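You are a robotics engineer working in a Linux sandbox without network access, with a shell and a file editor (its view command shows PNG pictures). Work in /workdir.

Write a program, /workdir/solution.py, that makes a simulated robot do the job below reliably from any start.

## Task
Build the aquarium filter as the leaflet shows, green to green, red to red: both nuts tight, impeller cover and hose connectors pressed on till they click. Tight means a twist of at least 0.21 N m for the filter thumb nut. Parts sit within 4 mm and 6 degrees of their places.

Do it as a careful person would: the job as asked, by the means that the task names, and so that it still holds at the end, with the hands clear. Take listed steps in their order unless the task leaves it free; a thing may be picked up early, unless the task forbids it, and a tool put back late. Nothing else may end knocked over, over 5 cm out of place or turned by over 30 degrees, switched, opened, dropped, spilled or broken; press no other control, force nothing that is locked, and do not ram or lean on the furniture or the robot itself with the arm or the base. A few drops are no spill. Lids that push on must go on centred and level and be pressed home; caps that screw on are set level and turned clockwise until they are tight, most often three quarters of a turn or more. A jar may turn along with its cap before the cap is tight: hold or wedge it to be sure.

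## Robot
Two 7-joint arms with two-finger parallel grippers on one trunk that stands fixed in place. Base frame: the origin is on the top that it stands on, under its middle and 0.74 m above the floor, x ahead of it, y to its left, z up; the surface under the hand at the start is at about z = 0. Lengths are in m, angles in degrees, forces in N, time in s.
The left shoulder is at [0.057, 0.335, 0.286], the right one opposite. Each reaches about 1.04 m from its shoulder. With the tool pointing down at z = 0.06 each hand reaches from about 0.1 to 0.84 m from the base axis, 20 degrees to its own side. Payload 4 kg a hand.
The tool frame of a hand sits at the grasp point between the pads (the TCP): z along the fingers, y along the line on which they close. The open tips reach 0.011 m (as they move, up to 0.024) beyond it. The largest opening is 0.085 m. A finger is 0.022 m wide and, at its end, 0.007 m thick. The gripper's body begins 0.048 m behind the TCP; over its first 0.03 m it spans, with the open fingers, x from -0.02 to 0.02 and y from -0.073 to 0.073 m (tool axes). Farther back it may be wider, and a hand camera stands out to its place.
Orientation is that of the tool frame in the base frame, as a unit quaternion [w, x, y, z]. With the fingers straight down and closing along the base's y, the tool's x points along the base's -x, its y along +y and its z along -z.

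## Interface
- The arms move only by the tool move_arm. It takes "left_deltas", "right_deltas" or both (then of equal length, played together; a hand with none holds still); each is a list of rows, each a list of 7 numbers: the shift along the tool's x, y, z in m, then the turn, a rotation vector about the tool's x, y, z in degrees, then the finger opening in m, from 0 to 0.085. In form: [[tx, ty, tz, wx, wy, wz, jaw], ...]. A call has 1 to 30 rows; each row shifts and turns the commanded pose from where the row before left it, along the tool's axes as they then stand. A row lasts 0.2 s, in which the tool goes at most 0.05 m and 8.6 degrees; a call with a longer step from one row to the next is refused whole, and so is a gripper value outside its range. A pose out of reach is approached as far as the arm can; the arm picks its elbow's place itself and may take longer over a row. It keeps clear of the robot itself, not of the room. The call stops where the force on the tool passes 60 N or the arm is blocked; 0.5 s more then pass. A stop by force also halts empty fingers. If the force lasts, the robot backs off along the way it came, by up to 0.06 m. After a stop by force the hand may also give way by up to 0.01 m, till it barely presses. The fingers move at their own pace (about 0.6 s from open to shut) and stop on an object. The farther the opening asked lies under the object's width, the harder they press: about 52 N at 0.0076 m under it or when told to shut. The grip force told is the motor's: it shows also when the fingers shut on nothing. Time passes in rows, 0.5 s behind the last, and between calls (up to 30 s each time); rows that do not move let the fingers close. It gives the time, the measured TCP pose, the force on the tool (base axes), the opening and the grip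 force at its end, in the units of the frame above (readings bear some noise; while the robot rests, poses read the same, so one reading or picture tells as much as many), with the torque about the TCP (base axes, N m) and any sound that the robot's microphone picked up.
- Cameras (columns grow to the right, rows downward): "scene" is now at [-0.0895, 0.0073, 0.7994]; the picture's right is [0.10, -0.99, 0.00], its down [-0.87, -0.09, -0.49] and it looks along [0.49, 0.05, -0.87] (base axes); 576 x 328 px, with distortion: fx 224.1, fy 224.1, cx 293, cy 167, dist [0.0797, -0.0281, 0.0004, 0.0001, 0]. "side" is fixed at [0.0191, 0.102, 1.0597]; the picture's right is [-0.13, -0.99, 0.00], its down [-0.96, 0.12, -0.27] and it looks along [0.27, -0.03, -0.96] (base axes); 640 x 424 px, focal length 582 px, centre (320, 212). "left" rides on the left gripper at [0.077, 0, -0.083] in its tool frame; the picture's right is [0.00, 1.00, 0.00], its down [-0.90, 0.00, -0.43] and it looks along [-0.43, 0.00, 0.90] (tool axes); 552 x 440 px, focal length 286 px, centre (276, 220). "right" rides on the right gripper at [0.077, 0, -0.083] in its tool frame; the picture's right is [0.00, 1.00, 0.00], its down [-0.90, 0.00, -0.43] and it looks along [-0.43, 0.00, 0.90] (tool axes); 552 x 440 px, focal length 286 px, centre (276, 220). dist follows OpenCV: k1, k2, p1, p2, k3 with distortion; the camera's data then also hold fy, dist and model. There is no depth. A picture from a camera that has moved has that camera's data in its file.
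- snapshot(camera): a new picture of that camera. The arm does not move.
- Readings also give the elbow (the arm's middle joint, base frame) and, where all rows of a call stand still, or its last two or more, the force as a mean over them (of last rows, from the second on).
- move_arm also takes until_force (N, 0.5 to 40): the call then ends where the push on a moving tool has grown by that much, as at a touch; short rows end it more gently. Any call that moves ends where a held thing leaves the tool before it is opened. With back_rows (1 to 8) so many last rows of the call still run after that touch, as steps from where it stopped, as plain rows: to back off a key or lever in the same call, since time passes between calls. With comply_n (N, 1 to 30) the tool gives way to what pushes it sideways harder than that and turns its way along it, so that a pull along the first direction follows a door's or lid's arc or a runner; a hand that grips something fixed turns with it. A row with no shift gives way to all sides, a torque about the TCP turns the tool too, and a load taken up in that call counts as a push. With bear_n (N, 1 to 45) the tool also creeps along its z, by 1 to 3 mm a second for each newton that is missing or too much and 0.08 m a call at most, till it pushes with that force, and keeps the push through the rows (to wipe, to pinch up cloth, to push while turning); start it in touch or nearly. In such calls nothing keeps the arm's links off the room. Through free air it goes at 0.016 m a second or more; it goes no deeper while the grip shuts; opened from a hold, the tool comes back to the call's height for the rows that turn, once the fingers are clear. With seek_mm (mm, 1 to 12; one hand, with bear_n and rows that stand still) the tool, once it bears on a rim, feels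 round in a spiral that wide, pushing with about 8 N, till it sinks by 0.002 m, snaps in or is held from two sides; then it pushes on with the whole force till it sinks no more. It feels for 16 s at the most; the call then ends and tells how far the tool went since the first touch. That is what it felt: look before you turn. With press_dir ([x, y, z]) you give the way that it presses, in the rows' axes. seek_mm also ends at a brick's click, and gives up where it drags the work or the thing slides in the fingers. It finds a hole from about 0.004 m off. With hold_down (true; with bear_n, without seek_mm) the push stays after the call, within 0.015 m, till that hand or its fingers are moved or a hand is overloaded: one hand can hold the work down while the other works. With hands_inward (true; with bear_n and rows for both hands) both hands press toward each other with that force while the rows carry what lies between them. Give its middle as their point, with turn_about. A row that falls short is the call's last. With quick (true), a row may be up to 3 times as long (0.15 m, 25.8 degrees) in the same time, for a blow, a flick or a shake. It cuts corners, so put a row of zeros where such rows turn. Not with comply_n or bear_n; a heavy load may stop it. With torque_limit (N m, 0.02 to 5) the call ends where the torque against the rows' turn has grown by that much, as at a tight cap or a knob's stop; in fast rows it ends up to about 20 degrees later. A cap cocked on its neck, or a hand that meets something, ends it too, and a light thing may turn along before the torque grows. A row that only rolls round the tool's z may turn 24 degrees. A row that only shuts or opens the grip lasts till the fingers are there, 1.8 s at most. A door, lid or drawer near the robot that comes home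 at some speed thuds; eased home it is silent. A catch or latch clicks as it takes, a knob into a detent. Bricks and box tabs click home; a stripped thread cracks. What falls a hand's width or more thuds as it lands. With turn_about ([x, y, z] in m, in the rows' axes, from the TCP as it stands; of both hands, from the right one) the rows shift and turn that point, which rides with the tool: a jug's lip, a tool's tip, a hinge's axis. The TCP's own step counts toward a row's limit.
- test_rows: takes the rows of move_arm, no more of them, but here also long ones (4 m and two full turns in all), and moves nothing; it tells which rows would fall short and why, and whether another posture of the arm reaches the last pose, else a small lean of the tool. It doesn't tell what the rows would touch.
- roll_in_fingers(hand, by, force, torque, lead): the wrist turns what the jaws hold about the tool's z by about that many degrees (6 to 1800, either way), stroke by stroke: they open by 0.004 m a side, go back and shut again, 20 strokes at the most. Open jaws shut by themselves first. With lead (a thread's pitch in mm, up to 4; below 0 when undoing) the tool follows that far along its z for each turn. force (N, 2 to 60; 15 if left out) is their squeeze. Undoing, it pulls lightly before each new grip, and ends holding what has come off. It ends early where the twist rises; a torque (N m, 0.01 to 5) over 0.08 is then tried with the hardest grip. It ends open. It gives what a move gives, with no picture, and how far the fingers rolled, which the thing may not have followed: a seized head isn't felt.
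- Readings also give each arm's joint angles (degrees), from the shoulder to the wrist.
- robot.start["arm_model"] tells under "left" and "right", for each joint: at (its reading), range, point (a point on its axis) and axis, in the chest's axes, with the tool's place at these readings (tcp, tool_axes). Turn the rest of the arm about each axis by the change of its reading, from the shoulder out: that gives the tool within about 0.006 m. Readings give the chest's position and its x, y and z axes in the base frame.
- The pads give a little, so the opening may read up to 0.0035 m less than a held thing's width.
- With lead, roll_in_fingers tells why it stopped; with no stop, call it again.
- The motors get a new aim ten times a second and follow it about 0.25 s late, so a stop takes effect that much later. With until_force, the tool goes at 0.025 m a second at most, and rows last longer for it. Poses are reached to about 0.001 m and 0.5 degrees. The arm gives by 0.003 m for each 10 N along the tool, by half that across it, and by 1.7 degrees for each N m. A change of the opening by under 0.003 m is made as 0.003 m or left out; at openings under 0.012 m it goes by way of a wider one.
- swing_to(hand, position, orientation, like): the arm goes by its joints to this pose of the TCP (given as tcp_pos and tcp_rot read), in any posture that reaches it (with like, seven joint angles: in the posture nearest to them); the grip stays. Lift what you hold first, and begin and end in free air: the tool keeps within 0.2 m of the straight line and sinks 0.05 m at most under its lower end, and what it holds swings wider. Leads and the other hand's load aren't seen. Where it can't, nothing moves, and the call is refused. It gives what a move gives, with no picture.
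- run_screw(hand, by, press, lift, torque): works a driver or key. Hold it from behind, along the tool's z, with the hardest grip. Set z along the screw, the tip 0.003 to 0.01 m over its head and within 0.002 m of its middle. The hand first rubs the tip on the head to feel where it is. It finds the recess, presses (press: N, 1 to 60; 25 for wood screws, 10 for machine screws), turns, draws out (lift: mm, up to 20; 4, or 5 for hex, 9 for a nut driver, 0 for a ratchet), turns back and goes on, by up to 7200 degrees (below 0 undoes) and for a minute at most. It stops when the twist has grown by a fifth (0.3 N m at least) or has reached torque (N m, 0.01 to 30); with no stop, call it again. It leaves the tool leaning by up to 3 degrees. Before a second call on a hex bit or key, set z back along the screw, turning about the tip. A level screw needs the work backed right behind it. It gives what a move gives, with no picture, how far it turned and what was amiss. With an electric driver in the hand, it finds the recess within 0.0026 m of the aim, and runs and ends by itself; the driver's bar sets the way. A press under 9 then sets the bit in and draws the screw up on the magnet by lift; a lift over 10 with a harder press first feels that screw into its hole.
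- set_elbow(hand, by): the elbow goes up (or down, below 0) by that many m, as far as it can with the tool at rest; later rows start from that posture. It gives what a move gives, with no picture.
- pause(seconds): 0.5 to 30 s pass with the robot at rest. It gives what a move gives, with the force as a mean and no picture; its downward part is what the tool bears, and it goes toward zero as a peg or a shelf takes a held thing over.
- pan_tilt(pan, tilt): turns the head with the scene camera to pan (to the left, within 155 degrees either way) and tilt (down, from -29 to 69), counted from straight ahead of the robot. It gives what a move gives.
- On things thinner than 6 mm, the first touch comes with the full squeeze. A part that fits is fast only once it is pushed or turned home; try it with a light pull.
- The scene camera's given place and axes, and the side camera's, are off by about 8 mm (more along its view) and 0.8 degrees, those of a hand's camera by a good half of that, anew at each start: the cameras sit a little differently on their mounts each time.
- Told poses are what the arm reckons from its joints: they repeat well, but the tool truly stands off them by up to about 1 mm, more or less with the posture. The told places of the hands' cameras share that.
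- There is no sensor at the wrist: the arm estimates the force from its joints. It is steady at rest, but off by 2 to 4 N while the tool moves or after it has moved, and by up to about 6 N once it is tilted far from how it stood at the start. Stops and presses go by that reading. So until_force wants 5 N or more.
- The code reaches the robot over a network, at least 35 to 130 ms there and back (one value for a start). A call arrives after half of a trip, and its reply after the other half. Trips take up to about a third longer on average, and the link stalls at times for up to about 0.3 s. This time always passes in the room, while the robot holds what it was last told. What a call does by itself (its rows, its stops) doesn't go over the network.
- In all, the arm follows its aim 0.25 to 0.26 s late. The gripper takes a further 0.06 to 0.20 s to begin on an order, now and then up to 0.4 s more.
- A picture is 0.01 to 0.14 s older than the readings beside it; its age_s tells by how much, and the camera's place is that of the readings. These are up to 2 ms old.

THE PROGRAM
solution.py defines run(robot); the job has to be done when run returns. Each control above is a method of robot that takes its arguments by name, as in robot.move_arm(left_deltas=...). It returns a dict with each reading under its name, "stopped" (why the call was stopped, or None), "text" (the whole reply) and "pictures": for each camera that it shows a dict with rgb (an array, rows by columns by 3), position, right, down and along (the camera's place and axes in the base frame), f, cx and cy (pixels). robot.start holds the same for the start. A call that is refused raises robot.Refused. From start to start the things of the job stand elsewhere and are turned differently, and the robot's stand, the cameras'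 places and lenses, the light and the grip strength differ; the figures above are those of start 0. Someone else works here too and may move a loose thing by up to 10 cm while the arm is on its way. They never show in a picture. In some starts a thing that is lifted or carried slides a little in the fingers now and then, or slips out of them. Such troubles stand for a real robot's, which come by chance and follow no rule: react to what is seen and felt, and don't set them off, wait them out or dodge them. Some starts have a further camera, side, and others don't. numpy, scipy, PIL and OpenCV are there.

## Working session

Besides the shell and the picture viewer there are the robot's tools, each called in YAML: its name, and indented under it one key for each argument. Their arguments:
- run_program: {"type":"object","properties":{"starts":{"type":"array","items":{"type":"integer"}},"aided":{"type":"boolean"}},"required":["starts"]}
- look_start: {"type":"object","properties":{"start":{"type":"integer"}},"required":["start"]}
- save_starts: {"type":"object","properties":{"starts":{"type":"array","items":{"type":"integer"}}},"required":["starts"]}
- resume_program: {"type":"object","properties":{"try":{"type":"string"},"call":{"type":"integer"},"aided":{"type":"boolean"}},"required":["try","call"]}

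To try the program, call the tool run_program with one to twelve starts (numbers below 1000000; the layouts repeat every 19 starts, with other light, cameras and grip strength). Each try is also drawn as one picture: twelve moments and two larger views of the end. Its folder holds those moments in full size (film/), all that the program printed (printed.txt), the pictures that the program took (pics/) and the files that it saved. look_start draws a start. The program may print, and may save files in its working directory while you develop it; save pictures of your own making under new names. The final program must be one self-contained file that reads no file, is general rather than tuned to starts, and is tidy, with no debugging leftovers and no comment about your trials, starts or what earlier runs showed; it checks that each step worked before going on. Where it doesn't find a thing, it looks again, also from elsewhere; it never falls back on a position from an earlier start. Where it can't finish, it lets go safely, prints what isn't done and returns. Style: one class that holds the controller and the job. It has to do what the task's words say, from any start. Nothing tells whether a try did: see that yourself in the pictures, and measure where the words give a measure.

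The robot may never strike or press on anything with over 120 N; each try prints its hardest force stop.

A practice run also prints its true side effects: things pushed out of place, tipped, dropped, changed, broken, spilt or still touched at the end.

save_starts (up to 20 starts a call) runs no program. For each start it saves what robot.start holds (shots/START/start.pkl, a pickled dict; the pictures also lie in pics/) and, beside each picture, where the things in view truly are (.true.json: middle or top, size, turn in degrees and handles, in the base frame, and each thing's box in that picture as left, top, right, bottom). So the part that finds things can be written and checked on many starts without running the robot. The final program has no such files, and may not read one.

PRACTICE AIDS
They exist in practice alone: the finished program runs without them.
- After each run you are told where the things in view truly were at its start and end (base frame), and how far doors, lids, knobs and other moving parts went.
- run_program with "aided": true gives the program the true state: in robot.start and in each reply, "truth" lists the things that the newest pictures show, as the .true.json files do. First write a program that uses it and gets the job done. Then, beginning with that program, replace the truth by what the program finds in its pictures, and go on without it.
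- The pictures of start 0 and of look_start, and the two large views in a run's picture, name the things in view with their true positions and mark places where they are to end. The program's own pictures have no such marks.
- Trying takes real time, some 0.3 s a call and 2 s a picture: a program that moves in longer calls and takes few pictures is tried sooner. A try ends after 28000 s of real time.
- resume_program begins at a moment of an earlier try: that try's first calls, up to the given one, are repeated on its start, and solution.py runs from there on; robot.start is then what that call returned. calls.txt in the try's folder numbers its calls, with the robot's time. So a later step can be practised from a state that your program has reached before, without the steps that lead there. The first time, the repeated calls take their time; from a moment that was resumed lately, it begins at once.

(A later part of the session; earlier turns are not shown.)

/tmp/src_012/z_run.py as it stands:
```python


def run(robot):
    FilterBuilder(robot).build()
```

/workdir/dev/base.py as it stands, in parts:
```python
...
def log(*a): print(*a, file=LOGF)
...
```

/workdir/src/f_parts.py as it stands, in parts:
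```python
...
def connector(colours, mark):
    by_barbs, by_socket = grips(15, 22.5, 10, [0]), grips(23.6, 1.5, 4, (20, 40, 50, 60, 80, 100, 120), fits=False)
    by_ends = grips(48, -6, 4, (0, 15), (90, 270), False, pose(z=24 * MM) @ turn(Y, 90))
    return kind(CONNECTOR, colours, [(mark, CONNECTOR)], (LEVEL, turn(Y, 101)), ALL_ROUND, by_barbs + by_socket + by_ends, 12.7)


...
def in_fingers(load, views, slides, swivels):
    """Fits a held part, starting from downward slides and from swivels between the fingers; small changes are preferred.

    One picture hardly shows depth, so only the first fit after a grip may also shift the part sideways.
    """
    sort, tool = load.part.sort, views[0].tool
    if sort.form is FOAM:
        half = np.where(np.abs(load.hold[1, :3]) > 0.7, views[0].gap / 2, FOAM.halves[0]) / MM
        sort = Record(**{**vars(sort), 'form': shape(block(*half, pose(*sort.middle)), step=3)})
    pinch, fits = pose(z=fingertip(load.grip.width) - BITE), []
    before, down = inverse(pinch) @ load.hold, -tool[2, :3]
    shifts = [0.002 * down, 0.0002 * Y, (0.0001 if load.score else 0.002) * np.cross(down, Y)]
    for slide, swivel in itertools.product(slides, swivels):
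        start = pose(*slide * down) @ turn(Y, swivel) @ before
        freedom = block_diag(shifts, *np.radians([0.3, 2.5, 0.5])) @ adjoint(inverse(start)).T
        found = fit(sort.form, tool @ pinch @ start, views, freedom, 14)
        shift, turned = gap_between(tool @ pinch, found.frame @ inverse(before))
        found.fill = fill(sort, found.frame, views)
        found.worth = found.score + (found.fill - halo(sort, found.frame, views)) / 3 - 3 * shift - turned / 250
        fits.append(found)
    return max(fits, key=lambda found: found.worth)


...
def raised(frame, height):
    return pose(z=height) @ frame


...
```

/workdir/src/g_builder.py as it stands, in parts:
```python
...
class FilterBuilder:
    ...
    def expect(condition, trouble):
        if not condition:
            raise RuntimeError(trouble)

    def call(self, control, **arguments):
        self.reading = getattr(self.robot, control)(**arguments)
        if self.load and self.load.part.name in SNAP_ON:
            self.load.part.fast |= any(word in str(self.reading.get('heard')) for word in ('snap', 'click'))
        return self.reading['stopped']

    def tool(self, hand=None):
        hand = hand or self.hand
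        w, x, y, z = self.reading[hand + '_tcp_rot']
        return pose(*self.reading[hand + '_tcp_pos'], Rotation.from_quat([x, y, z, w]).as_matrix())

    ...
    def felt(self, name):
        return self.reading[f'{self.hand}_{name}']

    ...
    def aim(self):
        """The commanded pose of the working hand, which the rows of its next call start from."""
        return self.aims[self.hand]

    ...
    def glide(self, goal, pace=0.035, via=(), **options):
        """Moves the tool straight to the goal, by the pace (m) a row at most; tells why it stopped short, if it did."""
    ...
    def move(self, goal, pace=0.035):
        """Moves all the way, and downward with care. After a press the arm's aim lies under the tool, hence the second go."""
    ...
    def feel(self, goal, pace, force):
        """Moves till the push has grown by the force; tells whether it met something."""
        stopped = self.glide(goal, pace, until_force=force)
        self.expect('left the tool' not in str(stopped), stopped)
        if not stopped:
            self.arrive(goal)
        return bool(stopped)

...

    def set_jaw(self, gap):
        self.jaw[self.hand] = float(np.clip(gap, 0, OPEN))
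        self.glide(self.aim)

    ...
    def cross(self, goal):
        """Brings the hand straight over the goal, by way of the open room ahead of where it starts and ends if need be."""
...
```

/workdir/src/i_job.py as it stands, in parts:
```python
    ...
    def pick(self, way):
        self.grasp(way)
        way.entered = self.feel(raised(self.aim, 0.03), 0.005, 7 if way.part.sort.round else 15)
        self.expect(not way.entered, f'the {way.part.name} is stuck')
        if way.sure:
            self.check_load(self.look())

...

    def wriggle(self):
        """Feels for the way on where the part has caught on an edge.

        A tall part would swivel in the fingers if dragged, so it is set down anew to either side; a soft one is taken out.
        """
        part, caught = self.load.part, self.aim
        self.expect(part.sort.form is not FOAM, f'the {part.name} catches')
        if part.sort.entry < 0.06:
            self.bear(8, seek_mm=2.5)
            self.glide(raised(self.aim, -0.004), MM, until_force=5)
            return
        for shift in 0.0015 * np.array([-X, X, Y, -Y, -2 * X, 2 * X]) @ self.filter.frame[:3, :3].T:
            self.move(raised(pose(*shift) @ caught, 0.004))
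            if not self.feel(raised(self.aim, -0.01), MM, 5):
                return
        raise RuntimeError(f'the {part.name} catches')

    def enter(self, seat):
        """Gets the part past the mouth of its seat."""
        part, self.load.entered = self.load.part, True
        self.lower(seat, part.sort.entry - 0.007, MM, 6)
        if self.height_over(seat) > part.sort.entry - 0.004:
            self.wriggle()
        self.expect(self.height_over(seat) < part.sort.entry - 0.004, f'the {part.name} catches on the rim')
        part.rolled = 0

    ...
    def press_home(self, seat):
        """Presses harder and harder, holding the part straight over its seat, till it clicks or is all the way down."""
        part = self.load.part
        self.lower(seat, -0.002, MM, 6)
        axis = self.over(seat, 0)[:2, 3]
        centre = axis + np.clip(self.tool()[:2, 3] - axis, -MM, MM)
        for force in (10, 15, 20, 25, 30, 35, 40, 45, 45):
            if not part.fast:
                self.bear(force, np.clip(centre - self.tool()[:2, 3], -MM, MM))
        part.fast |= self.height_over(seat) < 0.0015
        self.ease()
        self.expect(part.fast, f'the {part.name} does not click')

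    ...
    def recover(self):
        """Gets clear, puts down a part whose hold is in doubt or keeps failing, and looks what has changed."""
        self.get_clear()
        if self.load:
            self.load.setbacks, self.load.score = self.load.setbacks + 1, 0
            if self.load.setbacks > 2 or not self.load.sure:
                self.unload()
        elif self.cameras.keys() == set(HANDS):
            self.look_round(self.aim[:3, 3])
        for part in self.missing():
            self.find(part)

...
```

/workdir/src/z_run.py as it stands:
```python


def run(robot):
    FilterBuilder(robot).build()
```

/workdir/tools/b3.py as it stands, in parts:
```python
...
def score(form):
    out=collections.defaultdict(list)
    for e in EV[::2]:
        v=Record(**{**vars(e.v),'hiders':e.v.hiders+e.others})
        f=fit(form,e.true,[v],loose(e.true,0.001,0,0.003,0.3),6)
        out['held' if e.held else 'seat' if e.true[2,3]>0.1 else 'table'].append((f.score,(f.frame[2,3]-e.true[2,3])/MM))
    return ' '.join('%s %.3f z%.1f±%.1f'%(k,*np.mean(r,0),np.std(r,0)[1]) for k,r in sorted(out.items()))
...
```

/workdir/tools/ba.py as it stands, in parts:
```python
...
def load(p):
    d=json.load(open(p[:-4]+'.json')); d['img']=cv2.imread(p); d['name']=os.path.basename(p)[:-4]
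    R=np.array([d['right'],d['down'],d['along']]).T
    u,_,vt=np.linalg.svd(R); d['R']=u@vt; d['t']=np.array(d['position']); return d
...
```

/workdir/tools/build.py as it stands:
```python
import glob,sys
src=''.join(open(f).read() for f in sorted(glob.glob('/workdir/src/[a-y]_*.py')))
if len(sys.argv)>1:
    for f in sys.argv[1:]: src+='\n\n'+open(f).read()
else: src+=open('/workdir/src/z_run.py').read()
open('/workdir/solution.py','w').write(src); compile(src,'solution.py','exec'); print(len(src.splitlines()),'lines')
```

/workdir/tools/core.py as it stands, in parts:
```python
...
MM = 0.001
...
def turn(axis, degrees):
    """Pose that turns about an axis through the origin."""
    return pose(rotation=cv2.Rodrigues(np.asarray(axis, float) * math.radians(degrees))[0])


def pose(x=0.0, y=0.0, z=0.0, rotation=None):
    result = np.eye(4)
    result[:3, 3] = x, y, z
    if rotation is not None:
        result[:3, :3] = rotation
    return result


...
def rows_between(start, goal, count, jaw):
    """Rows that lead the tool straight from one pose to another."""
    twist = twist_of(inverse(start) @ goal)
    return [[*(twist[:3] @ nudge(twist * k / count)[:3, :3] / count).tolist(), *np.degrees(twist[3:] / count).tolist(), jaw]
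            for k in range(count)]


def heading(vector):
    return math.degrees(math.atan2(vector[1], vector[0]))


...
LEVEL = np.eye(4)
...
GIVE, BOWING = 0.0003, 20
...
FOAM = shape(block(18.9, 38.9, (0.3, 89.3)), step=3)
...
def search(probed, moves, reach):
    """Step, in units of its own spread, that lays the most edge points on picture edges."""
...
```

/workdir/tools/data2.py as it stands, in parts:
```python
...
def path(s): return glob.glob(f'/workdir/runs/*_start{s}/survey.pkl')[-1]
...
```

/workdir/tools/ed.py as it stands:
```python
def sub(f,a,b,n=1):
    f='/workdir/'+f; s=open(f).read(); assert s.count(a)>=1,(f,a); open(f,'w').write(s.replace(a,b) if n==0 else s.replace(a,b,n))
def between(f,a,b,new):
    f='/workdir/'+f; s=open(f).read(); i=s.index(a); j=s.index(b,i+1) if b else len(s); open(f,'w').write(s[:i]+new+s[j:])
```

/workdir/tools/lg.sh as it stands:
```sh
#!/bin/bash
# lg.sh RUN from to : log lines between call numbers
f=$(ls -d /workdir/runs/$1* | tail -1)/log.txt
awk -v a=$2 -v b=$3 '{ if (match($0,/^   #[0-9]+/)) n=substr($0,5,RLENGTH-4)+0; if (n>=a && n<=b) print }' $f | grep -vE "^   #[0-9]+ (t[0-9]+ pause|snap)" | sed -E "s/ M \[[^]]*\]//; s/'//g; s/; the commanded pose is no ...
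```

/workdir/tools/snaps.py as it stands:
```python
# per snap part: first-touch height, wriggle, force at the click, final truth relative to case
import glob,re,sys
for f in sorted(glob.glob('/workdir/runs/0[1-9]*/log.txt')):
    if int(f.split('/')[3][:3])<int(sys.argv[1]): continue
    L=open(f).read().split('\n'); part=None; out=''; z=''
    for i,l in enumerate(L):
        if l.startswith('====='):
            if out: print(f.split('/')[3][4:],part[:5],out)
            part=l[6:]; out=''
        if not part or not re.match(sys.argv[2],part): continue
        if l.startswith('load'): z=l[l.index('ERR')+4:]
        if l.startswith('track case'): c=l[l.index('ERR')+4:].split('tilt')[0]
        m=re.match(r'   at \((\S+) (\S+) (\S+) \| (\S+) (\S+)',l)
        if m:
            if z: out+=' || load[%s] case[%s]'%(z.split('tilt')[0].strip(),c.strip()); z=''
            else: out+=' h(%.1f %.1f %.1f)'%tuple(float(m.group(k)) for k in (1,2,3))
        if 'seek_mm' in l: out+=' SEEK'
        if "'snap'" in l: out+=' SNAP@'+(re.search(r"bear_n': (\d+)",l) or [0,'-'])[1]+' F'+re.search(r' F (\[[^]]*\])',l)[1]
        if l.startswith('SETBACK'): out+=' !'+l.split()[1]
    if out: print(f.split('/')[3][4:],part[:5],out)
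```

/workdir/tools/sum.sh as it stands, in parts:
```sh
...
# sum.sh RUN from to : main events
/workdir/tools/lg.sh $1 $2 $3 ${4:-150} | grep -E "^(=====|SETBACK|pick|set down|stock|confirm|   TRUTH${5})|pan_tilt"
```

```bash
cd /workdir; for r in 21 22; do python3 tools/snaps.py $r "red|green" | sed -E 's/load\[[^]]*\] case\[[^]]*\]//g' | cut -c1-130; done; cat dev/exp7.py dev/resume.py; grep -h "seek_mm" runs/026*/log.txt | sed -E 's/.*gap [0-9.]+ [0-9]+N//' | cut -c1-200 | head -14
```

```text
start103 red c  !#799 ||  h(0.3 0.1 10.2) SEEK h(1.3 -0.6 2.7) SNAP@40 F[1.0, 0.7, 39.7] h(-0.2 -0.7 -3.3)
start103 green  ||  h(0.0 0.5 10.1) SEEK h(-1.1 -0.2 3.2) SNAP@35 F[-0.8, -0.6, 34.2] h(-1.8 0.3 -3.3)
start108 red c  ||  h(-0.2 -0.1 6.5) SNAP@25 F[-0.3, -2.6, 22.3] h(-0.2 -0.2 -0.7)
start108 green  !#713 ||  h(-0.1 0.5 6.8) SNAP@30 F[1.3, 2.5, 30.0] h(-1.6 -0.1 -1.3)
start95 red c  ||  h(-0.3 -0.4 6.8) SNAP@30 F[-0.1, 0.2, 28.6] h(-1.7 -0.4 -1.8)
start95 green  ||  h(-0.1 -0.9 6.8) SNAP@35 F[4.6, 0.1, 31.1] h(-2.3 -0.7 -3.3)
start97 red c  ||  h(0.1 0.1 10.3) SEEK h(2.0 -1.4 2.2) SNAP@35 F[-5.8, -1.0, 35.0] h(-0.2 -0.9 -3.2)
start97 green  !#777 !#805 ||  h(0.3 0.5 10.8) SEEK h(0.3 -0.8 4.0) SNAP@30 F[-2.7, -2.0, 25.1] h(-2.3 -0.6 -0.7)
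start99 red c  ||  h(-0.7 -0.1 6.7) SNAP@25 F[-3.9, -1.9, 26.1] h(-0.9 0.1 -0.3)
start99 green  ||  h(-0.1 0.1 6.8) SNAP@25 F[-1.5, -3.8, 26.5] h(-0.5 0.1 -0.4)
start101 red c  ||  h(0.1 0.1 10.1) SEEK h(-2.5 1.0 1.9) SNAP@25 F[-1.8, 4.9, 21.0] h(-4.8 0.9 -2.3)
start101 green  !#519 ||  h(0.5 -0.0 10.5) SEEK h(0.3 1.2 2.5) SNAP@20 F[-2.5, 5.3, 16.9] h(0.1 1.2 -0.9)
start102 red c  ||  h(-0.7 -0.5 6.7) SNAP@25 F[-3.5, 4.5, 25.6] h(-1.4 -0.5 -0.6)
start102 green  ||  h(-0.1 -0.3 7.4) SEEK h(0.6 -0.8 2.2) SNAP@20 F[-6.6, -2.2, 18.1] h(-0.9 -1.2 -0.6)
start104 red c  ||  h(0.4 -0.8 15.9) SEEK h(-2.1 0.1 8.4) !#698 ||  h(-0.0 0.4 15.5) SEEK h(-4.7 0.7 8.4) !#743 ||  h(-0.1 0.3 5.6
start104 green  ||  h(0.2 0.4 17.7) SEEK h(0.2 -0.5 10.8) !#924 ||  h(-0.1 0.1 17.2) SEEK h(-1.4 -0.2 11.1) !#971 ||  h(-0.4 -0.3 
start118 red c  ||  h(-0.0 0.2 6.0) SNAP@30 F[-2.1, 3.0, 23.5] h(-2.0 0.1 -3.2)
start118 green  ||  h(0.2 0.1 9.8) SEEK h(0.8 0.3 1.3) SNAP@30 F[-7.7, 3.6, 26.3] h(0.9 0.0 -3.5)
start125 red c  ||  h(0.9 -0.3 10.4) SEEK h(-0.5 -0.4 3.5) SNAP@30 F[-0.1, 1.7, 29.5] h(-3.5 -0.5 -2.2)
start125 green  ||  h(-1.2 -1.0 10.3) SEEK h(0.8 0.1 2.4) SNAP@30 F[2.2, 1.8, 28.9] h(-0.2 0.1 -3.4)
start127 red c  ||  h(-0.2 -0.5 8.4) SEEK h(0.0 -0.8 1.9) SNAP@30 F[2.7, -0.5, 31.5] h(-1.3 -0.1 -4.3)
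start127 green  ||  h(0.1 0.5 8.7) SEEK h(0.3 -0.4 -0.0) SNAP@20 F[-2.6, 3.4, 16.0] h(0.5 -0.5 -2.7)
start101 red c  ||  h(-0.8 0.3 9.0) SEEK h(-0.8 0.4 5.1) h(-0.8 0.4 5.1) h(-0.9 0.4 5.1) h(-0.9 0.4 5.0) SNAP@25 F[3.9, -5.6, 22.9
start101 green  !#93 ||  h(-0.5 -0.2 11.1) SEEK h(-1.0 -0.4 3.5) h(-1.0 -0.5 3.4) h(-1.0 -0.5 3.4) SNAP@20 F[-1.4, 5.5, 16.3] h(-1
start103 red c  !#5 ||  h(0.9 0.1 11.5) SEEK h(-0.4 0.1 6.9) h(-0.4 0.1 6.5) h(-0.2 0.1 5.6) SNAP@35 F[-2.9, -4.0, 26.0] h(-0.9 0.
start103 green  ||  h(-0.3 0.3 9.4) SEEK h(-0.4 -2.0 5.7) h(-0.4 -2.0 5.7) h(-0.3 -2.0 5.5) h(-1.7 -1.8 3.5) h(-2.2 -2.0 0.8) SNAP
start103 red c  ||  h(0.4 0.3 7.2) SEEK h(0.4 0.5 5.5) SNAP@35 F[-2.1, -1.4, 29.6] h(0.9 0.4 -1.1)
start103 green  ||  h(0.4 0.2 7.4) SEEK h(0.0 -0.1 3.3) !#192 h(0.3 1.7 0.1) !#242 !#279
start105 red c  ||  h(0.7 -0.6 9.6) SEEK h(-0.2 0.2 4.1) SNAP@25 F[2.6, -1.0, 22.8] h(-0.0 0.2 -0.3) h(-0.1 0.2 -0.7)
start105 green  ||  h(-0.6 0.6 8.0) SNAP@30 F[1.8, 0.1, 28.0] h(-0.7 0.7 -0.1) h(-0.5 0.2 -0.1)
start107 red c  ||  h(-0.0 -0.4 8.6) h(-0.6 -0.6 8.3) !#454 ||  h(-1.1 0.1 7.4) h(-2.6 0.4 7.0) !#479 ||  h(0.0 -0.3 7.5) h(-0.2 -
start107 green  ||  h(0.2 0.2 10.0) SEEK h(4.0 1.0 4.4) SNAP@25 F[-7.4, 5.8, 29.5] h(3.4 0.6 0.4) h(3.7 0.8 0.4)
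start109 red c  ||  h(-0.8 0.8 6.5) h(-1.9 0.8 5.2) !#522 !#624 !#766 !#905 !#936 !#1078 !#1133 !#1165 !#1302
start110 red c  ||  h(0.5 -0.5 6.2) SNAP@30 F[0.6, 0.3, 27.2] h(0.3 -0.6 -3.2) h(0.5 -0.6 -3.2)
start110 green  ||  h(-0.1 -0.3 9.1) SEEK h(1.4 -0.5 4.8) SNAP@30 F[-0.7, -0.4, 32.2] h(1.4 -0.7 -1.7) h(1.6 -0.7 -1.7)
start111 red c  ||  h(0.1 0.2 9.8) SEEK h(1.4 -1.0 4.1) SNAP@25 F[-1.3, -0.8, 24.4] h(1.0 -0.8 -0.8) h(1.1 -0.9 -0.8)
start111 green  ||  h(0.4 -0.3 9.6) SEEK h(3.0 -1.1 3.9) SNAP@25 F[-6.2, -3.3, 24.5] h(2.4 -1.1 -0.2) h(2.3 -0.9 -0.7)
start112 red c  ||  h(0.4 0.0 10.0) SEEK h(0.7 -0.1 4.4) SNAP@25 F[-0.5, -0.1, 22.7] h(0.2 -0.2 -0.0) h(0.4 -0.2 -0.8)
start112 green  ||  h(0.0 0.0 11.1) SEEK h(0.8 -0.8 5.3) SNAP@25 F[2.3, -1.0, 23.6] h(0.7 -0.6 0.5) h(1.0 -0.8 0.5)
start113 red c  ||  h(0.6 0.1 8.6) h(-1.3 0.3 8.3) !#442 h(0.5 -0.7 4.9) SNAP@20 F[-1.1, -0.2, 17.3] h(0.8 -0.8 1.3) h(0.7 -0.8 1.
start113 green  ||  h(0.5 -0.5 10.3) SEEK h(3.1 1.1 4.2) SNAP@25 F[-3.8, 6.5, 29.4] h(2.2 1.2 0.2) h(2.2 1.2 0.2)
start117 red c  ||  h(-0.2 0.0 10.4) SEEK h(2.9 0.5 4.9) SNAP@20 F[-2.0, -3.7, 21.7] h(2.7 0.7 0.4) h(2.7 0.7 0.4)
start117 green  ||  h(0.9 -0.6 9.5) SEEK h(1.6 -0.5 4.1) SNAP@25 F[0.6, 0.7, 22.3] h(1.6 -0.6 -0.0) h(1.5 -0.7 -0.6)
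start101 red c  ||  h(0.1 0.1 10.1) SEEK h(-2.5 1.0 1.9) SNAP@25 F[-1.8, 4.9, 21.0] h(-4.8 0.9 -2.3)
start101 green  !#519 ||  h(0.5 -0.0 10.5) SEEK h(0.3 1.2 2.5) SNAP@20 F[-2.5, 5.3, 16.9] h(0.1 1.2 -0.9)
start102 red c  ||  h(-0.7 -0.5 6.7) SNAP@25 F[-3.5, 4.5, 25.6] h(-1.4 -0.5 -0.6)
start102 green  ||  h(-0.1 -0.3 7.4) SEEK h(0.6 -0.8 2.2) SNAP@20 F[-6.6, -2.2, 18.1] h(-0.9 -1.2 -0.6)
start104 red c  ||  h(0.4 -0.8 15.9) SEEK h(-2.1 0.1 8.4) !#698 ||  h(-0.0 0.4 15.5) SEEK h(-4.7 0.7 8.4) !#743 ||  h(-0.1 0.3 5.6
start104 green  ||  h(0.2 0.4 17.7) SEEK h(0.2 -0.5 10.8) !#924 ||  h(-0.1 0.1 17.2) SEEK h(-1.4 -0.2 11.1) !#971 ||  h(-0.4 -0.3 
start118 red c  ||  h(-0.0 0.2 6.0) SNAP@30 F[-2.1, 3.0, 23.5] h(-2.0 0.1 -3.2)
start118 green  ||  h(0.2 0.1 9.8) SEEK h(0.8 0.3 1.3) SNAP@30 F[-7.7, 3.6, 26.3] h(0.9 0.0 -3.5)
start125 red c  ||  h(0.9 -0.3 10.4) SEEK h(-0.5 -0.4 3.5) SNAP@30 F[-0.1, 1.7, 29.5] h(-3.5 -0.5 -2.2)
start125 green  ||  h(-1.2 -1.0 10.3) SEEK h(0.8 0.1 2.4) SNAP@30 F[2.2, 1.8, 28.9] h(-0.2 0.1 -3.4)
start127 red c  ||  h(-0.2 -0.5 8.4) SEEK h(0.0 -0.8 1.9) SNAP@30 F[2.7, -0.5, 31.5] h(-1.3 -0.1 -4.3)
start127 green  ||  h(0.1 0.5 8.7) SEEK h(0.3 -0.4 -0.0) SNAP@20 F[-2.6, 3.4, 16.0] h(0.5 -0.5 -2.7)
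start101 red c  ||  h(-0.8 0.3 9.0) SEEK h(-0.8 0.4 5.1) h(-0.8 0.4 5.1) h(-0.9 0.4 5.1) h(-0.9 0.4 5.0) SNAP@25 F[3.9, -5.6, 22.9
start101 green  !#93 ||  h(-0.5 -0.2 11.1) SEEK h(-1.0 -0.4 3.5) h(-1.0 -0.5 3.4) h(-1.0 -0.5 3.4) SNAP@20 F[-1.4, 5.5, 16.3] h(-1
start103 red c  !#5 ||  h(0.9 0.1 11.5) SEEK h(-0.4 0.1 6.9) h(-0.4 0.1 6.5) h(-0.2 0.1 5.6) SNAP@35 F[-2.9, -4.0, 26.0] h(-0.9 0.
start103 green  ||  h(-0.3 0.3 9.4) SEEK h(-0.4 -2.0 5.7) h(-0.4 -2.0 5.7) h(-0.3 -2.0 5.5) h(-1.7 -1.8 3.5) h(-2.2 -2.0 0.8) SNAP
start103 red c  ||  h(0.4 0.3 7.2) SEEK h(0.4 0.5 5.5) SNAP@35 F[-2.1, -1.4, 29.6] h(0.9 0.4 -1.1)
start103 green  ||  h(0.4 0.2 7.4) SEEK h(0.0 -0.1 3.3) !#192 h(0.3 1.7 0.1) !#242 !#279
start105 red c  ||  h(0.7 -0.6 9.6) SEEK h(-0.2 0.2 4.1) SNAP@25 F[2.6, -1.0, 22.8] h(-0.0 0.2 -0.3) h(-0.1 0.2 -0.7)
start105 green  ||  h(-0.6 0.6 8.0) SNAP@30 F[1.8, 0.1, 28.0] h(-0.7 0.7 -0.1) h(-0.5 0.2 -0.1)
start107 red c  ||  h(-0.0 -0.4 8.6) h(-0.6 -0.6 8.3) !#454 ||  h(-1.1 0.1 7.4) h(-2.6 0.4 7.0) !#479 ||  h(0.0 -0.3 7.5) h(-0.2 -
start107 green  ||  h(0.2 0.2 10.0) SEEK h(4.0 1.0 4.4) SNAP@25 F[-7.4, 5.8, 29.5] h(3.4 0.6 0.4) h(3.7 0.8 0.4)
start109 red c  ||  h(-0.8 0.8 6.5) h(-1.9 0.8 5.2) !#522 !#624 !#766 !#905 !#936 !#1078 !#1133 !#1165 !#1302
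start110 red c  ||  h(0.5 -0.5 6.2) SNAP@30 F[0.6, 0.3, 27.2] h(0.3 -0.6 -3.2) h(0.5 -0.6 -3.2)
start110 green  ||  h(-0.1 -0.3 9.1) SEEK h(1.4 -0.5 4.8) SNAP@30 F[-0.7, -0.4, 32.2] h(1.4 -0.7 -1.7) h(1.6 -0.7 -1.7)
start111 red c  ||  h(0.1 0.2 9.8) SEEK h(1.4 -1.0 4.1) SNAP@25 F[-1.3, -0.8, 24.4] h(1.0 -0.8 -0.8) h(1.1 -0.9 -0.8)
start111 green  ||  h(0.4 -0.3 9.6) SEEK h(3.0 -1.1 3.9) SNAP@25 F[-6.2, -3.3, 24.5] h(2.4 -1.1 -0.2) h(2.3 -0.9 -0.7)
start112 red c  ||  h(0.4 0.0 10.0) SEEK h(0.7 -0.1 4.4) SNAP@25 F[-0.5, -0.1, 22.7] h(0.2 -0.2 -0.0) h(0.4 -0.2 -0.8)
start112 green  ||  h(0.0 0.0 11.1) SEEK h(0.8 -0.8 5.3) SNAP@25 F[2.3, -1.0, 23.6] h(0.7 -0.6 0.5) h(1.0 -0.8 0.5)
start113 red c  ||  h(0.6 0.1 8.6) h(-1.3 0.3 8.3) !#442 h(0.5 -0.7 4.9) SNAP@20 F[-1.1, -0.2, 17.3] h(0.8 -0.8 1.3) h(0.7 -0.8 1.
start113 green  ||  h(0.5 -0.5 10.3) SEEK h(3.1 1.1 4.2) SNAP@25 F[-3.8, 6.5, 29.4] h(2.2 1.2 0.2) h(2.2 1.2 0.2)
start117 red c  ||  h(-0.2 0.0 10.4) SEEK h(2.9 0.5 4.9) SNAP@20 F[-2.0, -3.7, 21.7] h(2.7 0.7 0.4) h(2.7 0.7 0.4)
start117 green  ||  h(0.9 -0.6 9.5) SEEK h(1.6 -0.5 4.1) SNAP@25 F[0.6, 0.7, 22.3] h(1.6 -0.6 -0.0) h(1.5 -0.7 -0.6)
for n in ('red connector', 'green connector'):
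    KINDS[n].grips[0] = grips(15, 22.5, 10, [0])[0]
class Exp(Dev):
    def bear(self, force, shift=(0, 0), **options):
        jaw = self.jaw[self.hand]
        inward = turn(Z, heading(self.chains[self.hand].points[0] - self.aim[:3, 3]))[:3, 0]
        way = (0.27 * inward * (not options) - Z); way /= np.linalg.norm(way)
        rows = rows_between(self.aim, pose(*shift) @ self.aim, 1, jaw) + rows_between(LEVEL, LEVEL, 4, jaw)
        self.call('move_arm', **{self.hand + '_deltas': rows}, bear_n=force, press_dir=(way @ self.aim[:3, :3]).tolist(), **options)
        self.aims[self.hand] = self.tool()
    def press_home(self, seat):
        part = self.load.part
        self.lower(seat, 0, MM, 6); log('TILT tool y', heading(self.aim[:3, 1]))
        for force in (10, 20, 25, 30, 35, 40, 45, 45):
            if not part.fast:
                self.bear(force)
                t = self.robot.snapshot(camera=self.hand)['truth']; log('TILT', [(q['centre'], q['tilt']) for q in t if TRUE.get(q['name']) == part.name])
        self.ease()
        self.expect(part.fast, f'the {part.name} does not click')
def run(robot):
    d = resumed(robot, '021_start103', (211, -134, -97.1), 10, [('stand', mm(242, 136.6, 0, -85.8)), ('red connector', mm(340, -319)), ('green connector', mm(179, -428.5, 15.8, 236, 101))], Exp)
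    d.hand = 'right'
    try:
        for name, x, z in LEAFLET[10:]:
            p = next(p for p in d.parts if p.name == name); p.lost = True
            d.persist(d.install, p, pose(x * MM, 0, z * MM), tries=3)
    except Exception: log(traceback.format_exc()); print(traceback.format_exc()[-500:])
    d.dump()
def resumed(robot, run, case, done, frames, cls=None):
    st = pickle.load(open('/workdir/runs/%s/state.pkl' % run, 'rb')); robot.start['arm_model'] = st['start']['arm_model']
    d = (cls or Dev)(Spy(robot)); d.robot.dev = d; d.cameras, d.clutter, d.spots = st['cameras'], st['clutter'], st['spots']
    d.filter.frame, d.filter.lost = pose(case[0] * MM, case[1] * MM) @ turn(Z, case[2]), False
    for name, x, z in LEAFLET[:done]:
        d.filter.sort = with_part(d.filter.sort, KINDS[name], pose(x * MM, 0, z * MM)); k = next(i for i, p in enumerate(d.parts) if p.name == name); del d.parts[k]
    for name, frame in frames:
        p = next(p for p in d.parts if p.name == name and p.lost); p.frame, p.lost = frame, False
    return d
def mm(x, y, z=0, yaw=0, tilt=0): return pose(x * MM, y * MM, z * MM) @ turn(Z, yaw) @ turn(Y, tilt)
 STOP the right tool went since the first touch: [0.0, -0.0004, -0.0056] | stopped in row 5 (right hand): it sank and bears again, or is held from two sides; the commanded pose is now the measured one
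 STOP the right tool went since the first touch: [0.0001, -0.0003, -0.0129] | stopped in row 5 (right hand): it sank and bears again, or is held from two sides; the commanded pose is now the measured 
 STOP the left tool went since the first touch: [-0.0071, 0.0105, -0.0029] | stopped in row 5 (left hand): it sank and bears again, or is held from two sides; the commanded pose is now the measured on
  the left tool went since the first touch: [-0.0004, 0.0044, -0.0032] {'the left tool went since the first touch': [-0.0004, 0.0044, -0.0032]}
 STOP the right tool went since the first touch: [0.0, -0.0018, -0.0003] | stopped in row 5 (right hand): it sank and bears again, or is held from two sides; the commanded pose is now the measured one
 STOP the left tool went since the first touch: [-0.0013, 0.0028, -0.0253] | stopped in row 5 (left hand): it sank and bears again, or is held from two sides; the commanded pose is now the measured on
  the left tool went since the first touch: [-0.0018, 0.0026, -0.004] {'the left tool went since the first touch': [-0.0018, 0.0026, -0.004]}
 STOP the left tool went since the first touch: [-0.0006, -0.0003, -0.0139] | stopped in row 5 (left hand): it sank and bears again, or is held from two sides; the commanded pose is now the measured o
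  the right tool went since the first touch: [-0.0027, -0.0014, -0.0056] {'the right tool went since the first touch': [-0.0027, -0.0014, -0.0056]}
  the right tool went since the first touch: [-0.0019, -0.0042, -0.0056] {'the right tool went since the first touch': [-0.0019, -0.0042, -0.0056]}
 STOP the left tool went since the first touch: [-0.0009, 0.0004, -0.0054] | stopped in row 5 (left hand): it sank and bears again, or is held from two sides; the commanded pose is now the measured on
 STOP the left tool went since the first touch: [-0.0004, 0.0007, -0.0058] | stopped in row 5 (left hand): it sank and bears again, or is held from two sides; the commanded pose is now the measured on
 STOP the right tool went since the first touch: [-0.0024, -0.0015, -0.0238] | stopped in row 5 (right hand): it sank and bears again, or is held from two sides; the commanded pose is now the measured
  the left tool went since the first touch: [-0.0044, 0.0018, -0.0061] {'the left tool went since the first touch': [-0.0044, 0.0018, -0.0061]}
```

```bash
cd /workdir && python3 - <<'EOF'
import re,glob,numpy as np,collections
np.set_printoptions(precision=2,suppress=True)
D=collections.defaultdict(list)
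for f in glob.glob('runs/026*/log.txt'):
    first=False
    for l in open(f):
        if l.startswith('pick'): first='fits' in l
        if l.startswith('track'):
            m=re.search(r'ERR (\S+) (\S+) (\S+) tilt',l); te=[float(x) for x in m.groups()] if m else None
        if l.startswith('load') and first:
            first=False; m=re.search(r'load (.*) score.*change \((\S+) (\S+) (\S+) \| \S+ (\S+).*ERR (\S+) (\S+) (\S+) tilt',l)
            if m and te: v=[float(x) for x in m.groups()[1:]]; D[m.group(1)].append(v[:4]+[np.hypot(*te[:2]),np.hypot(*v[4:6]),v[6]])
for k,v in D.items():
    v=np.array(v); print('%-17s'%k,len(v),'dx dy dz swivel | xyerr track, load, zerr: mean',v.mean(0),'sd',v.std(0))
EOF
```

```text
impeller          8 dx dy dz swivel | xyerr track, load, zerr: mean [-0.59  0.   -0.08  0.27  0.55  1.02 -0.56] sd [0.42 0.09 0.31 0.36 0.41 0.31 0.32]
cover             8 dx dy dz swivel | xyerr track, load, zerr: mean [-0.01 -0.02 -1.1   0.09  0.53  0.52  0.74] sd [0.26 0.03 0.32 0.27 0.13 0.2  0.42]
grid              16 dx dy dz swivel | xyerr track, load, zerr: mean [ 0.07 -0.01 -0.27 -0.15  0.7   0.65  0.27] sd [0.47 0.05 0.68 0.43 0.43 0.28 0.67]
carbon cartridge  8 dx dy dz swivel | xyerr track, load, zerr: mean [-0.13 -0.01  0.65 -0.07  0.76  0.8  -0.95] sd [0.36 0.06 0.41 0.34 0.37 0.57 0.48]
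blue foam         8 dx dy dz swivel | xyerr track, load, zerr: mean [-1.06  0.02  4.13  0.42  0.71  1.17 -1.86] sd [0.78 0.04 1.   0.59 0.53 0.88 1.08]
black foam        8 dx dy dz swivel | xyerr track, load, zerr: mean [-0.64 -0.02  3.61  0.57  0.8   1.42 -1.44] sd [1.04 0.05 1.71 0.3  0.7  0.58 0.55]
lid               8 dx dy dz swivel | xyerr track, load, zerr: mean [ 0.04  0.05 -0.78 -0.31  0.76  0.69  0.35] sd [0.18 0.08 0.51 0.11 0.33 0.29 0.3 ]
nut               16 dx dy dz swivel | xyerr track, load, zerr: mean [-0.13  0.02 -0.59  0.53  0.55  0.71  0.26] sd [0.42 0.06 0.39 0.72 0.3  0.33 0.55]
red connector     9 dx dy dz swivel | xyerr track, load, zerr: mean [-1.42  0.06  1.47  0.82  0.76  1.21 -0.97] sd [0.96 0.05 1.01 1.03 0.39 1.01 1.38]
green connector   7 dx dy dz swivel | xyerr track, load, zerr: mean [-0.55  0.02  0.69  0.71  0.5   0.6   0.06] sd [0.41 0.04 0.39 0.25 0.28 0.41 0.6 ]
```

```bash
cd /workdir && cat > /tmp/e2.py <<'EOF'
import sys; sys.path.insert(0,'/workdir/tools')
from ed import *
sub('src/f_parts.py',"    One picture hardly shows depth, so only the first fit after a grip may also shift the part sideways.","    One picture hardly shows depth, so the part is taken not to slide sideways.")
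sub('src/f_parts.py',"(0.0001 if load.score else 0.002) * np.cross(down, Y)","0.0001 * np.cross(down, Y)")
sub('src/f_parts.py',"by_ends, 12.7)","by_ends, 11.2)")
sub('src/i_job.py',"self.load.setbacks, self.load.score = self.load.setbacks + 1, 0","self.load.setbacks += 1")
between('src/g_builder.py',"    def bear(self","    def set_jaw",'''    def push_line(self):
        """The way to push so as to press straight down: inward, as the arm bows outward under the load."""
        return -(turn(Z, heading(self.aim[:3, 3] - self.chains[self.hand].points[0])) @ turn(Y, BOWING))[:3, 2]

    def bear(self, force, way, shift=(0, 0), **options):
        """Pushes with a force for a while, after a level shift."""
        jaw = self.jaw[self.hand]
        rows = rows_between(self.aim, pose(*shift) @ self.aim, 1, jaw) + rows_between(LEVEL, LEVEL, 4, jaw)
        self.call('move_arm', **{self.hand + '_deltas': rows}, bear_n=force, press_dir=(way @ self.aim[:3, :3]).tolist(), **options)
        self.aims[self.hand] = self.tool()

    def ease(self):
        """Takes back a push that the arm still keeps up."""
        for _ in range(3):
            if self.felt('wrist_force')[2] > 5:
                self.glide(pose(*-GIVE * self.felt('wrist_force')[2] * self.push_line()) @ self.aim)

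''')
between('src/i_job.py',"    def wriggle(self","    def enter(self",'''    def wriggle(self):
        """Feels for the way on where the part has caught on an edge; a soft one is taken out instead.

        Dragging swivels a part in the fingers, so it is first set down anew all round, and only a short one is dragged.
        """
        part, caught = self.load.part, self.aim
        self.expect(part.sort.form is not FOAM, f'the {part.name} catches')
        for step, way in itertools.product((0.001, 0.0017) if part.sort.round else (0.0015, 0.003), (180, 0, 60, 240, 120, 300)):
            self.move(raised(pose(*step * (self.filter.frame @ turn(Z, way))[:2, 0]) @ caught, 0.004))
            self.feel(raised(self.aim, -0.01), MM, 5)
            if self.tool()[2, 3] < caught[2, 3] - 0.0033:
                return
        self.expect(part.sort.entry < 0.06, f'the {part.name} catches')
        self.bear(8, -Z, (caught - self.aim)[:2, 3])
        self.bear(8, -Z, seek_mm=3.5)
        self.glide(raised(self.aim, -0.004), MM, until_force=5)

''')
sub('src/i_job.py',"self.bear(force, np.clip(centre","self.bear(force, self.push_line(), np.clip(centre")
sub('src/i_job.py',"        self.bear(8, -Z, (caught - self.aim)[:2, 3])\n","        self.move(raised(caught, 0.002))\n")
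EOF
python3 /tmp/e2.py; tools/lg.sh 026_start117 228 272 200 | grep -vE "pause|snap" | cut -c1-200 | head -24
```

```text
   #228 t444 move_arm l {rows: 2, sum: [-0.4, -0.1, -52.0, 0.0, 0.0, 0.0], jaw: 85.0} -> [241.7, 51.4, 200.3] F [2.4, 1.0, -2.0] gap 85.1 0N   
   #229 t452 swing_to l {position: [0.15, 0.72, 0.42]} -> [149.9, 719.6, 420.3] F [1.4, -0.7, -2.2] gap 85.1 0N   
   #230 t459 swing_to r {position: [0.358, 0.197, 0.32]} -> [358.1, 197.3, 320.8] F [-0.9, -2.4, -1.3] gap 85.1 0N   
   #231 t466 move_arm r {until_force: 12, rows: 5, sum: [0.0, -0.0, 166.7, 0.0, -0.0, -0.0], jaw: 85.0} -> [357.9, 196.8, 153.5] F [0.7, -2.1, 0.9] gap 85.1 0N   
track blue foam score 0.78 fill 0.99 n 119 (0.36 0.13 -0.00 | 0.01 -0.00 -0.33) [358.2 196.5 -0.3 yaw -100.0 tilt 0.0] ERR 0.2 0.5 -0.5 tilt 0/0 
   #234 t470 move_arm r {until_force: 12, rows: 2, sum: [-0.3, 0.1, 45.0, -0.0, -0.0, 0.3], jaw: 85.0} -> [358.3, 196.1, 108.1] F [-0.5, -1.8, -1.0] gap 85.1 0N   
track blue foam score 0.78 fill 0.99 n 135 (0.45 0.13 -0.09 | -0.00 0.02 0.53) [358.3 196.0 -0.4 yaw -99.5 tilt 0.0] ERR 0.3 0.0 -0.6 tilt 0/0 
   #237 t472 move_arm r {rows: 1, sum: [-0.5, 0.1, 3.0, 0.0, 0.0, -0.5], jaw: 85.0} -> [358.1, 195.6, 105.2] F [-0.6, -0.9, -0.6] gap 85.1 0N   
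   #238 t474 move_arm r {until_force: 8, rows: 6, sum: [-0.0, -0.0, 22.0, 0.0, 0.0, 0.0], jaw: 85.0} -> [358.4, 195.5, 82.8] F [0.2, -1.4, 1.2] gap 85.1 0N   
   #239 t476 move_arm r {rows: 1, sum: [0.0, 0.0, 0.0, 0.0, 0.0, 0.0], jaw: 58.7} -> [359.0, 196.9, 88.0] F [-0.2, -2.2, 4.8] gap 61.2 6N   
   #240 t477 move_arm r {until_force: 15, rows: 6, sum: [0.2, 0.1, -30.0, 0.0, 0.0, 0.0], jaw: 58.7} -> [358.2, 196.1, 113.7] F [0.3, -1.7, -1.9] gap 60.8 6N   
SETBACK #240 the hand fell short
   #242 test r 12 every row is in reach
   #243 t482 move_arm r {rows: 14, sum: [-46.4, -183.1, -86.3, -0.1, -0.0, -73.3], jaw: 58.7} -> [198.4, 72.2, 198.9] F [1.1, -1.4, -0.8] gap 60.8 5N   
convey True cpu 0.1
   #244 t483 move_arm r {rows: 1, sum: [0.2, -0.2, -15.2, 0.0, 0.0, 0.0], jaw: 58.7} -> [198.0, 72.2, 214.7] F [0.4, -0.8, -1.9] gap 60.8 5N   
load blue foam score 0.83 fill 0.99 n 109 tries 1 change (-1.11 0.07 5.41 | 0.02 0.81 -0.08) ERR 0.8 -0.2 -1.2 tilt 1/0
track case score 0.83 fill 0.96 n 281 (-0.39 0.48 0.08 | 0.00 0.02 -0.08) [220.6 62.1 0.1 yaw -26.4 tilt 0.1] ERR -0.5 1.1 0.1 tilt 0/0 
   #247 t487 move_arm r {until_force: 12, rows: 1, sum: [1.5, 0.4, 20.6, -0.0, -0.8, 0.2], jaw: 58.7} -> [196.2, 73.0, 193.5] F [1.6, -1.2, -0.1] gap 60.8 6N   
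load blue foam score 0.82 fill 0.99 n 109 tries 1 change (-0.02 0.03 0.00 | -0.05 -0.02 -0.08) ERR 0.8 -0.1 -1.3 tilt 1/1
track case score 0.82 fill 0.98 n 277 (-0.14 -0.04 0.61 | 0.00 0.03 0.06) [220.4 62.2 0.6 yaw -26.4 tilt 0.1] ERR -0.6 1.1 0.6 tilt 0/0 
   #250 t490 move_arm r {rows: 1, sum: [0.1, -0.1, 4.0, 0.0, 0.0, 0.0], jaw: 58.7} -> [196.4, 73.1, 189.7] F [1.9, -1.0, -0.2] gap 60.8 6N   
   at (0.42 -0.08 94.70 | 0.25 -0.04 0.18)
   #251 t493 move_arm r {until_force: 6, rows: 12, sum: [0.2, -0.0, 11.7, 0.0, 0.0, 0.0], jaw: 58.7} -> [196.7, 72.9, 178.1] F [1.2, -1.1, -0.9] gap 60.8 5N   
```

```bash
cd /workdir && python3 - <<'EOF'
import sys; sys.path.insert(0,'/workdir/tools')
from ed import *
sub('src/i_job.py',"way.entered = self.feel(raised(self.aim, 0.03), 0.005, 7 if way.part.sort.round else 15)","way.entered = bool(self.glide(raised(self.aim, 0.03), 0.005, until_force=7 if way.part.sort.round else 15))")
EOF
for r in runs/01[78]* runs/02[126]*; do echo -n "$(basename $r | sed 's/start//'): "; echo "left=$(grep -c 'left the tool' $r/log.txt | tr '\n' ' ')thud=$(grep -c 'thud' $r/log.txt | tr '\n' ' ')" | tr '\n' ' '; done; echo; grep -h "^load" runs/026*/log.txt | grep -v foam | awk '{for(i=1;i<=NF;i++) if($i=="change"){z=$(i+3); if (z>2.5||z<-2.5) print}}' | cut -c1-150; grep -h TRUTH runs/026*/log.txt | wc -l
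```

```text
017_84: left=2 thud=0  017_86: left=4 thud=0  017_87: left=0 thud=0  017_89: left=0 thud=0  018_76: left=0 thud=0  018_78: left=0 thud=0  018_80: left=0 thud=0  018_84: left=4 thud=2  018_86: left=3 thud=1  018_87: left=0 thud=0  018_89: left=0 thud=0  018_98: left=0 thud=0  021_103: left=5 thud=0  021_106: left=0 thud=0  021_108: left=4 thud=1  021_95: left=0 thud=0  021_97: left=6 thud=0  021_99: left=0 thud=0  022_100: left=2 thud=0  022_101: left=2 thud=0  022_102: left=0 thud=0  022_104: left=2 thud=0  022_118: left=0 thud=0  022_125: left=0 thud=0  022_127: left=4 thud=0  022_96: left=4 thud=0  026_105: left=0 thud=0  026_107: left=0 thud=0  026_109: left=1 thud=0  026_110: left=0 thud=0  026_111: left=0 thud=0  026_112: left=0 thud=0  026_113: left=0 thud=0  026_117: left=0 thud=0  
load red connector score 0.58 fill 0.79 n 84 tries 2 change (-3.79 -0.02 3.95 | -0.06 2.24 -0.00) ERR -3.6 -1.6 -4.3 tilt 2/0 BAD
load red connector score 0.56 fill 0.68 n 48 tries 2 change (3.26 0.00 -2.82 | 0.01 -1.56 -0.02) ERR -3.5 -0.5 4.5 tilt 99/101 BAD
load green connector score 0.55 fill 0.86 n 89 tries 2 change (-3.01 0.06 3.32 | 0.07 8.36 -0.18) ERR -0.9 1.0 -2.3 tilt 107/101
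146
```

```bash
cd /workdir && python3 tools/build.py dev/base.py dev/trace.py
```

```text
2012 lines
```

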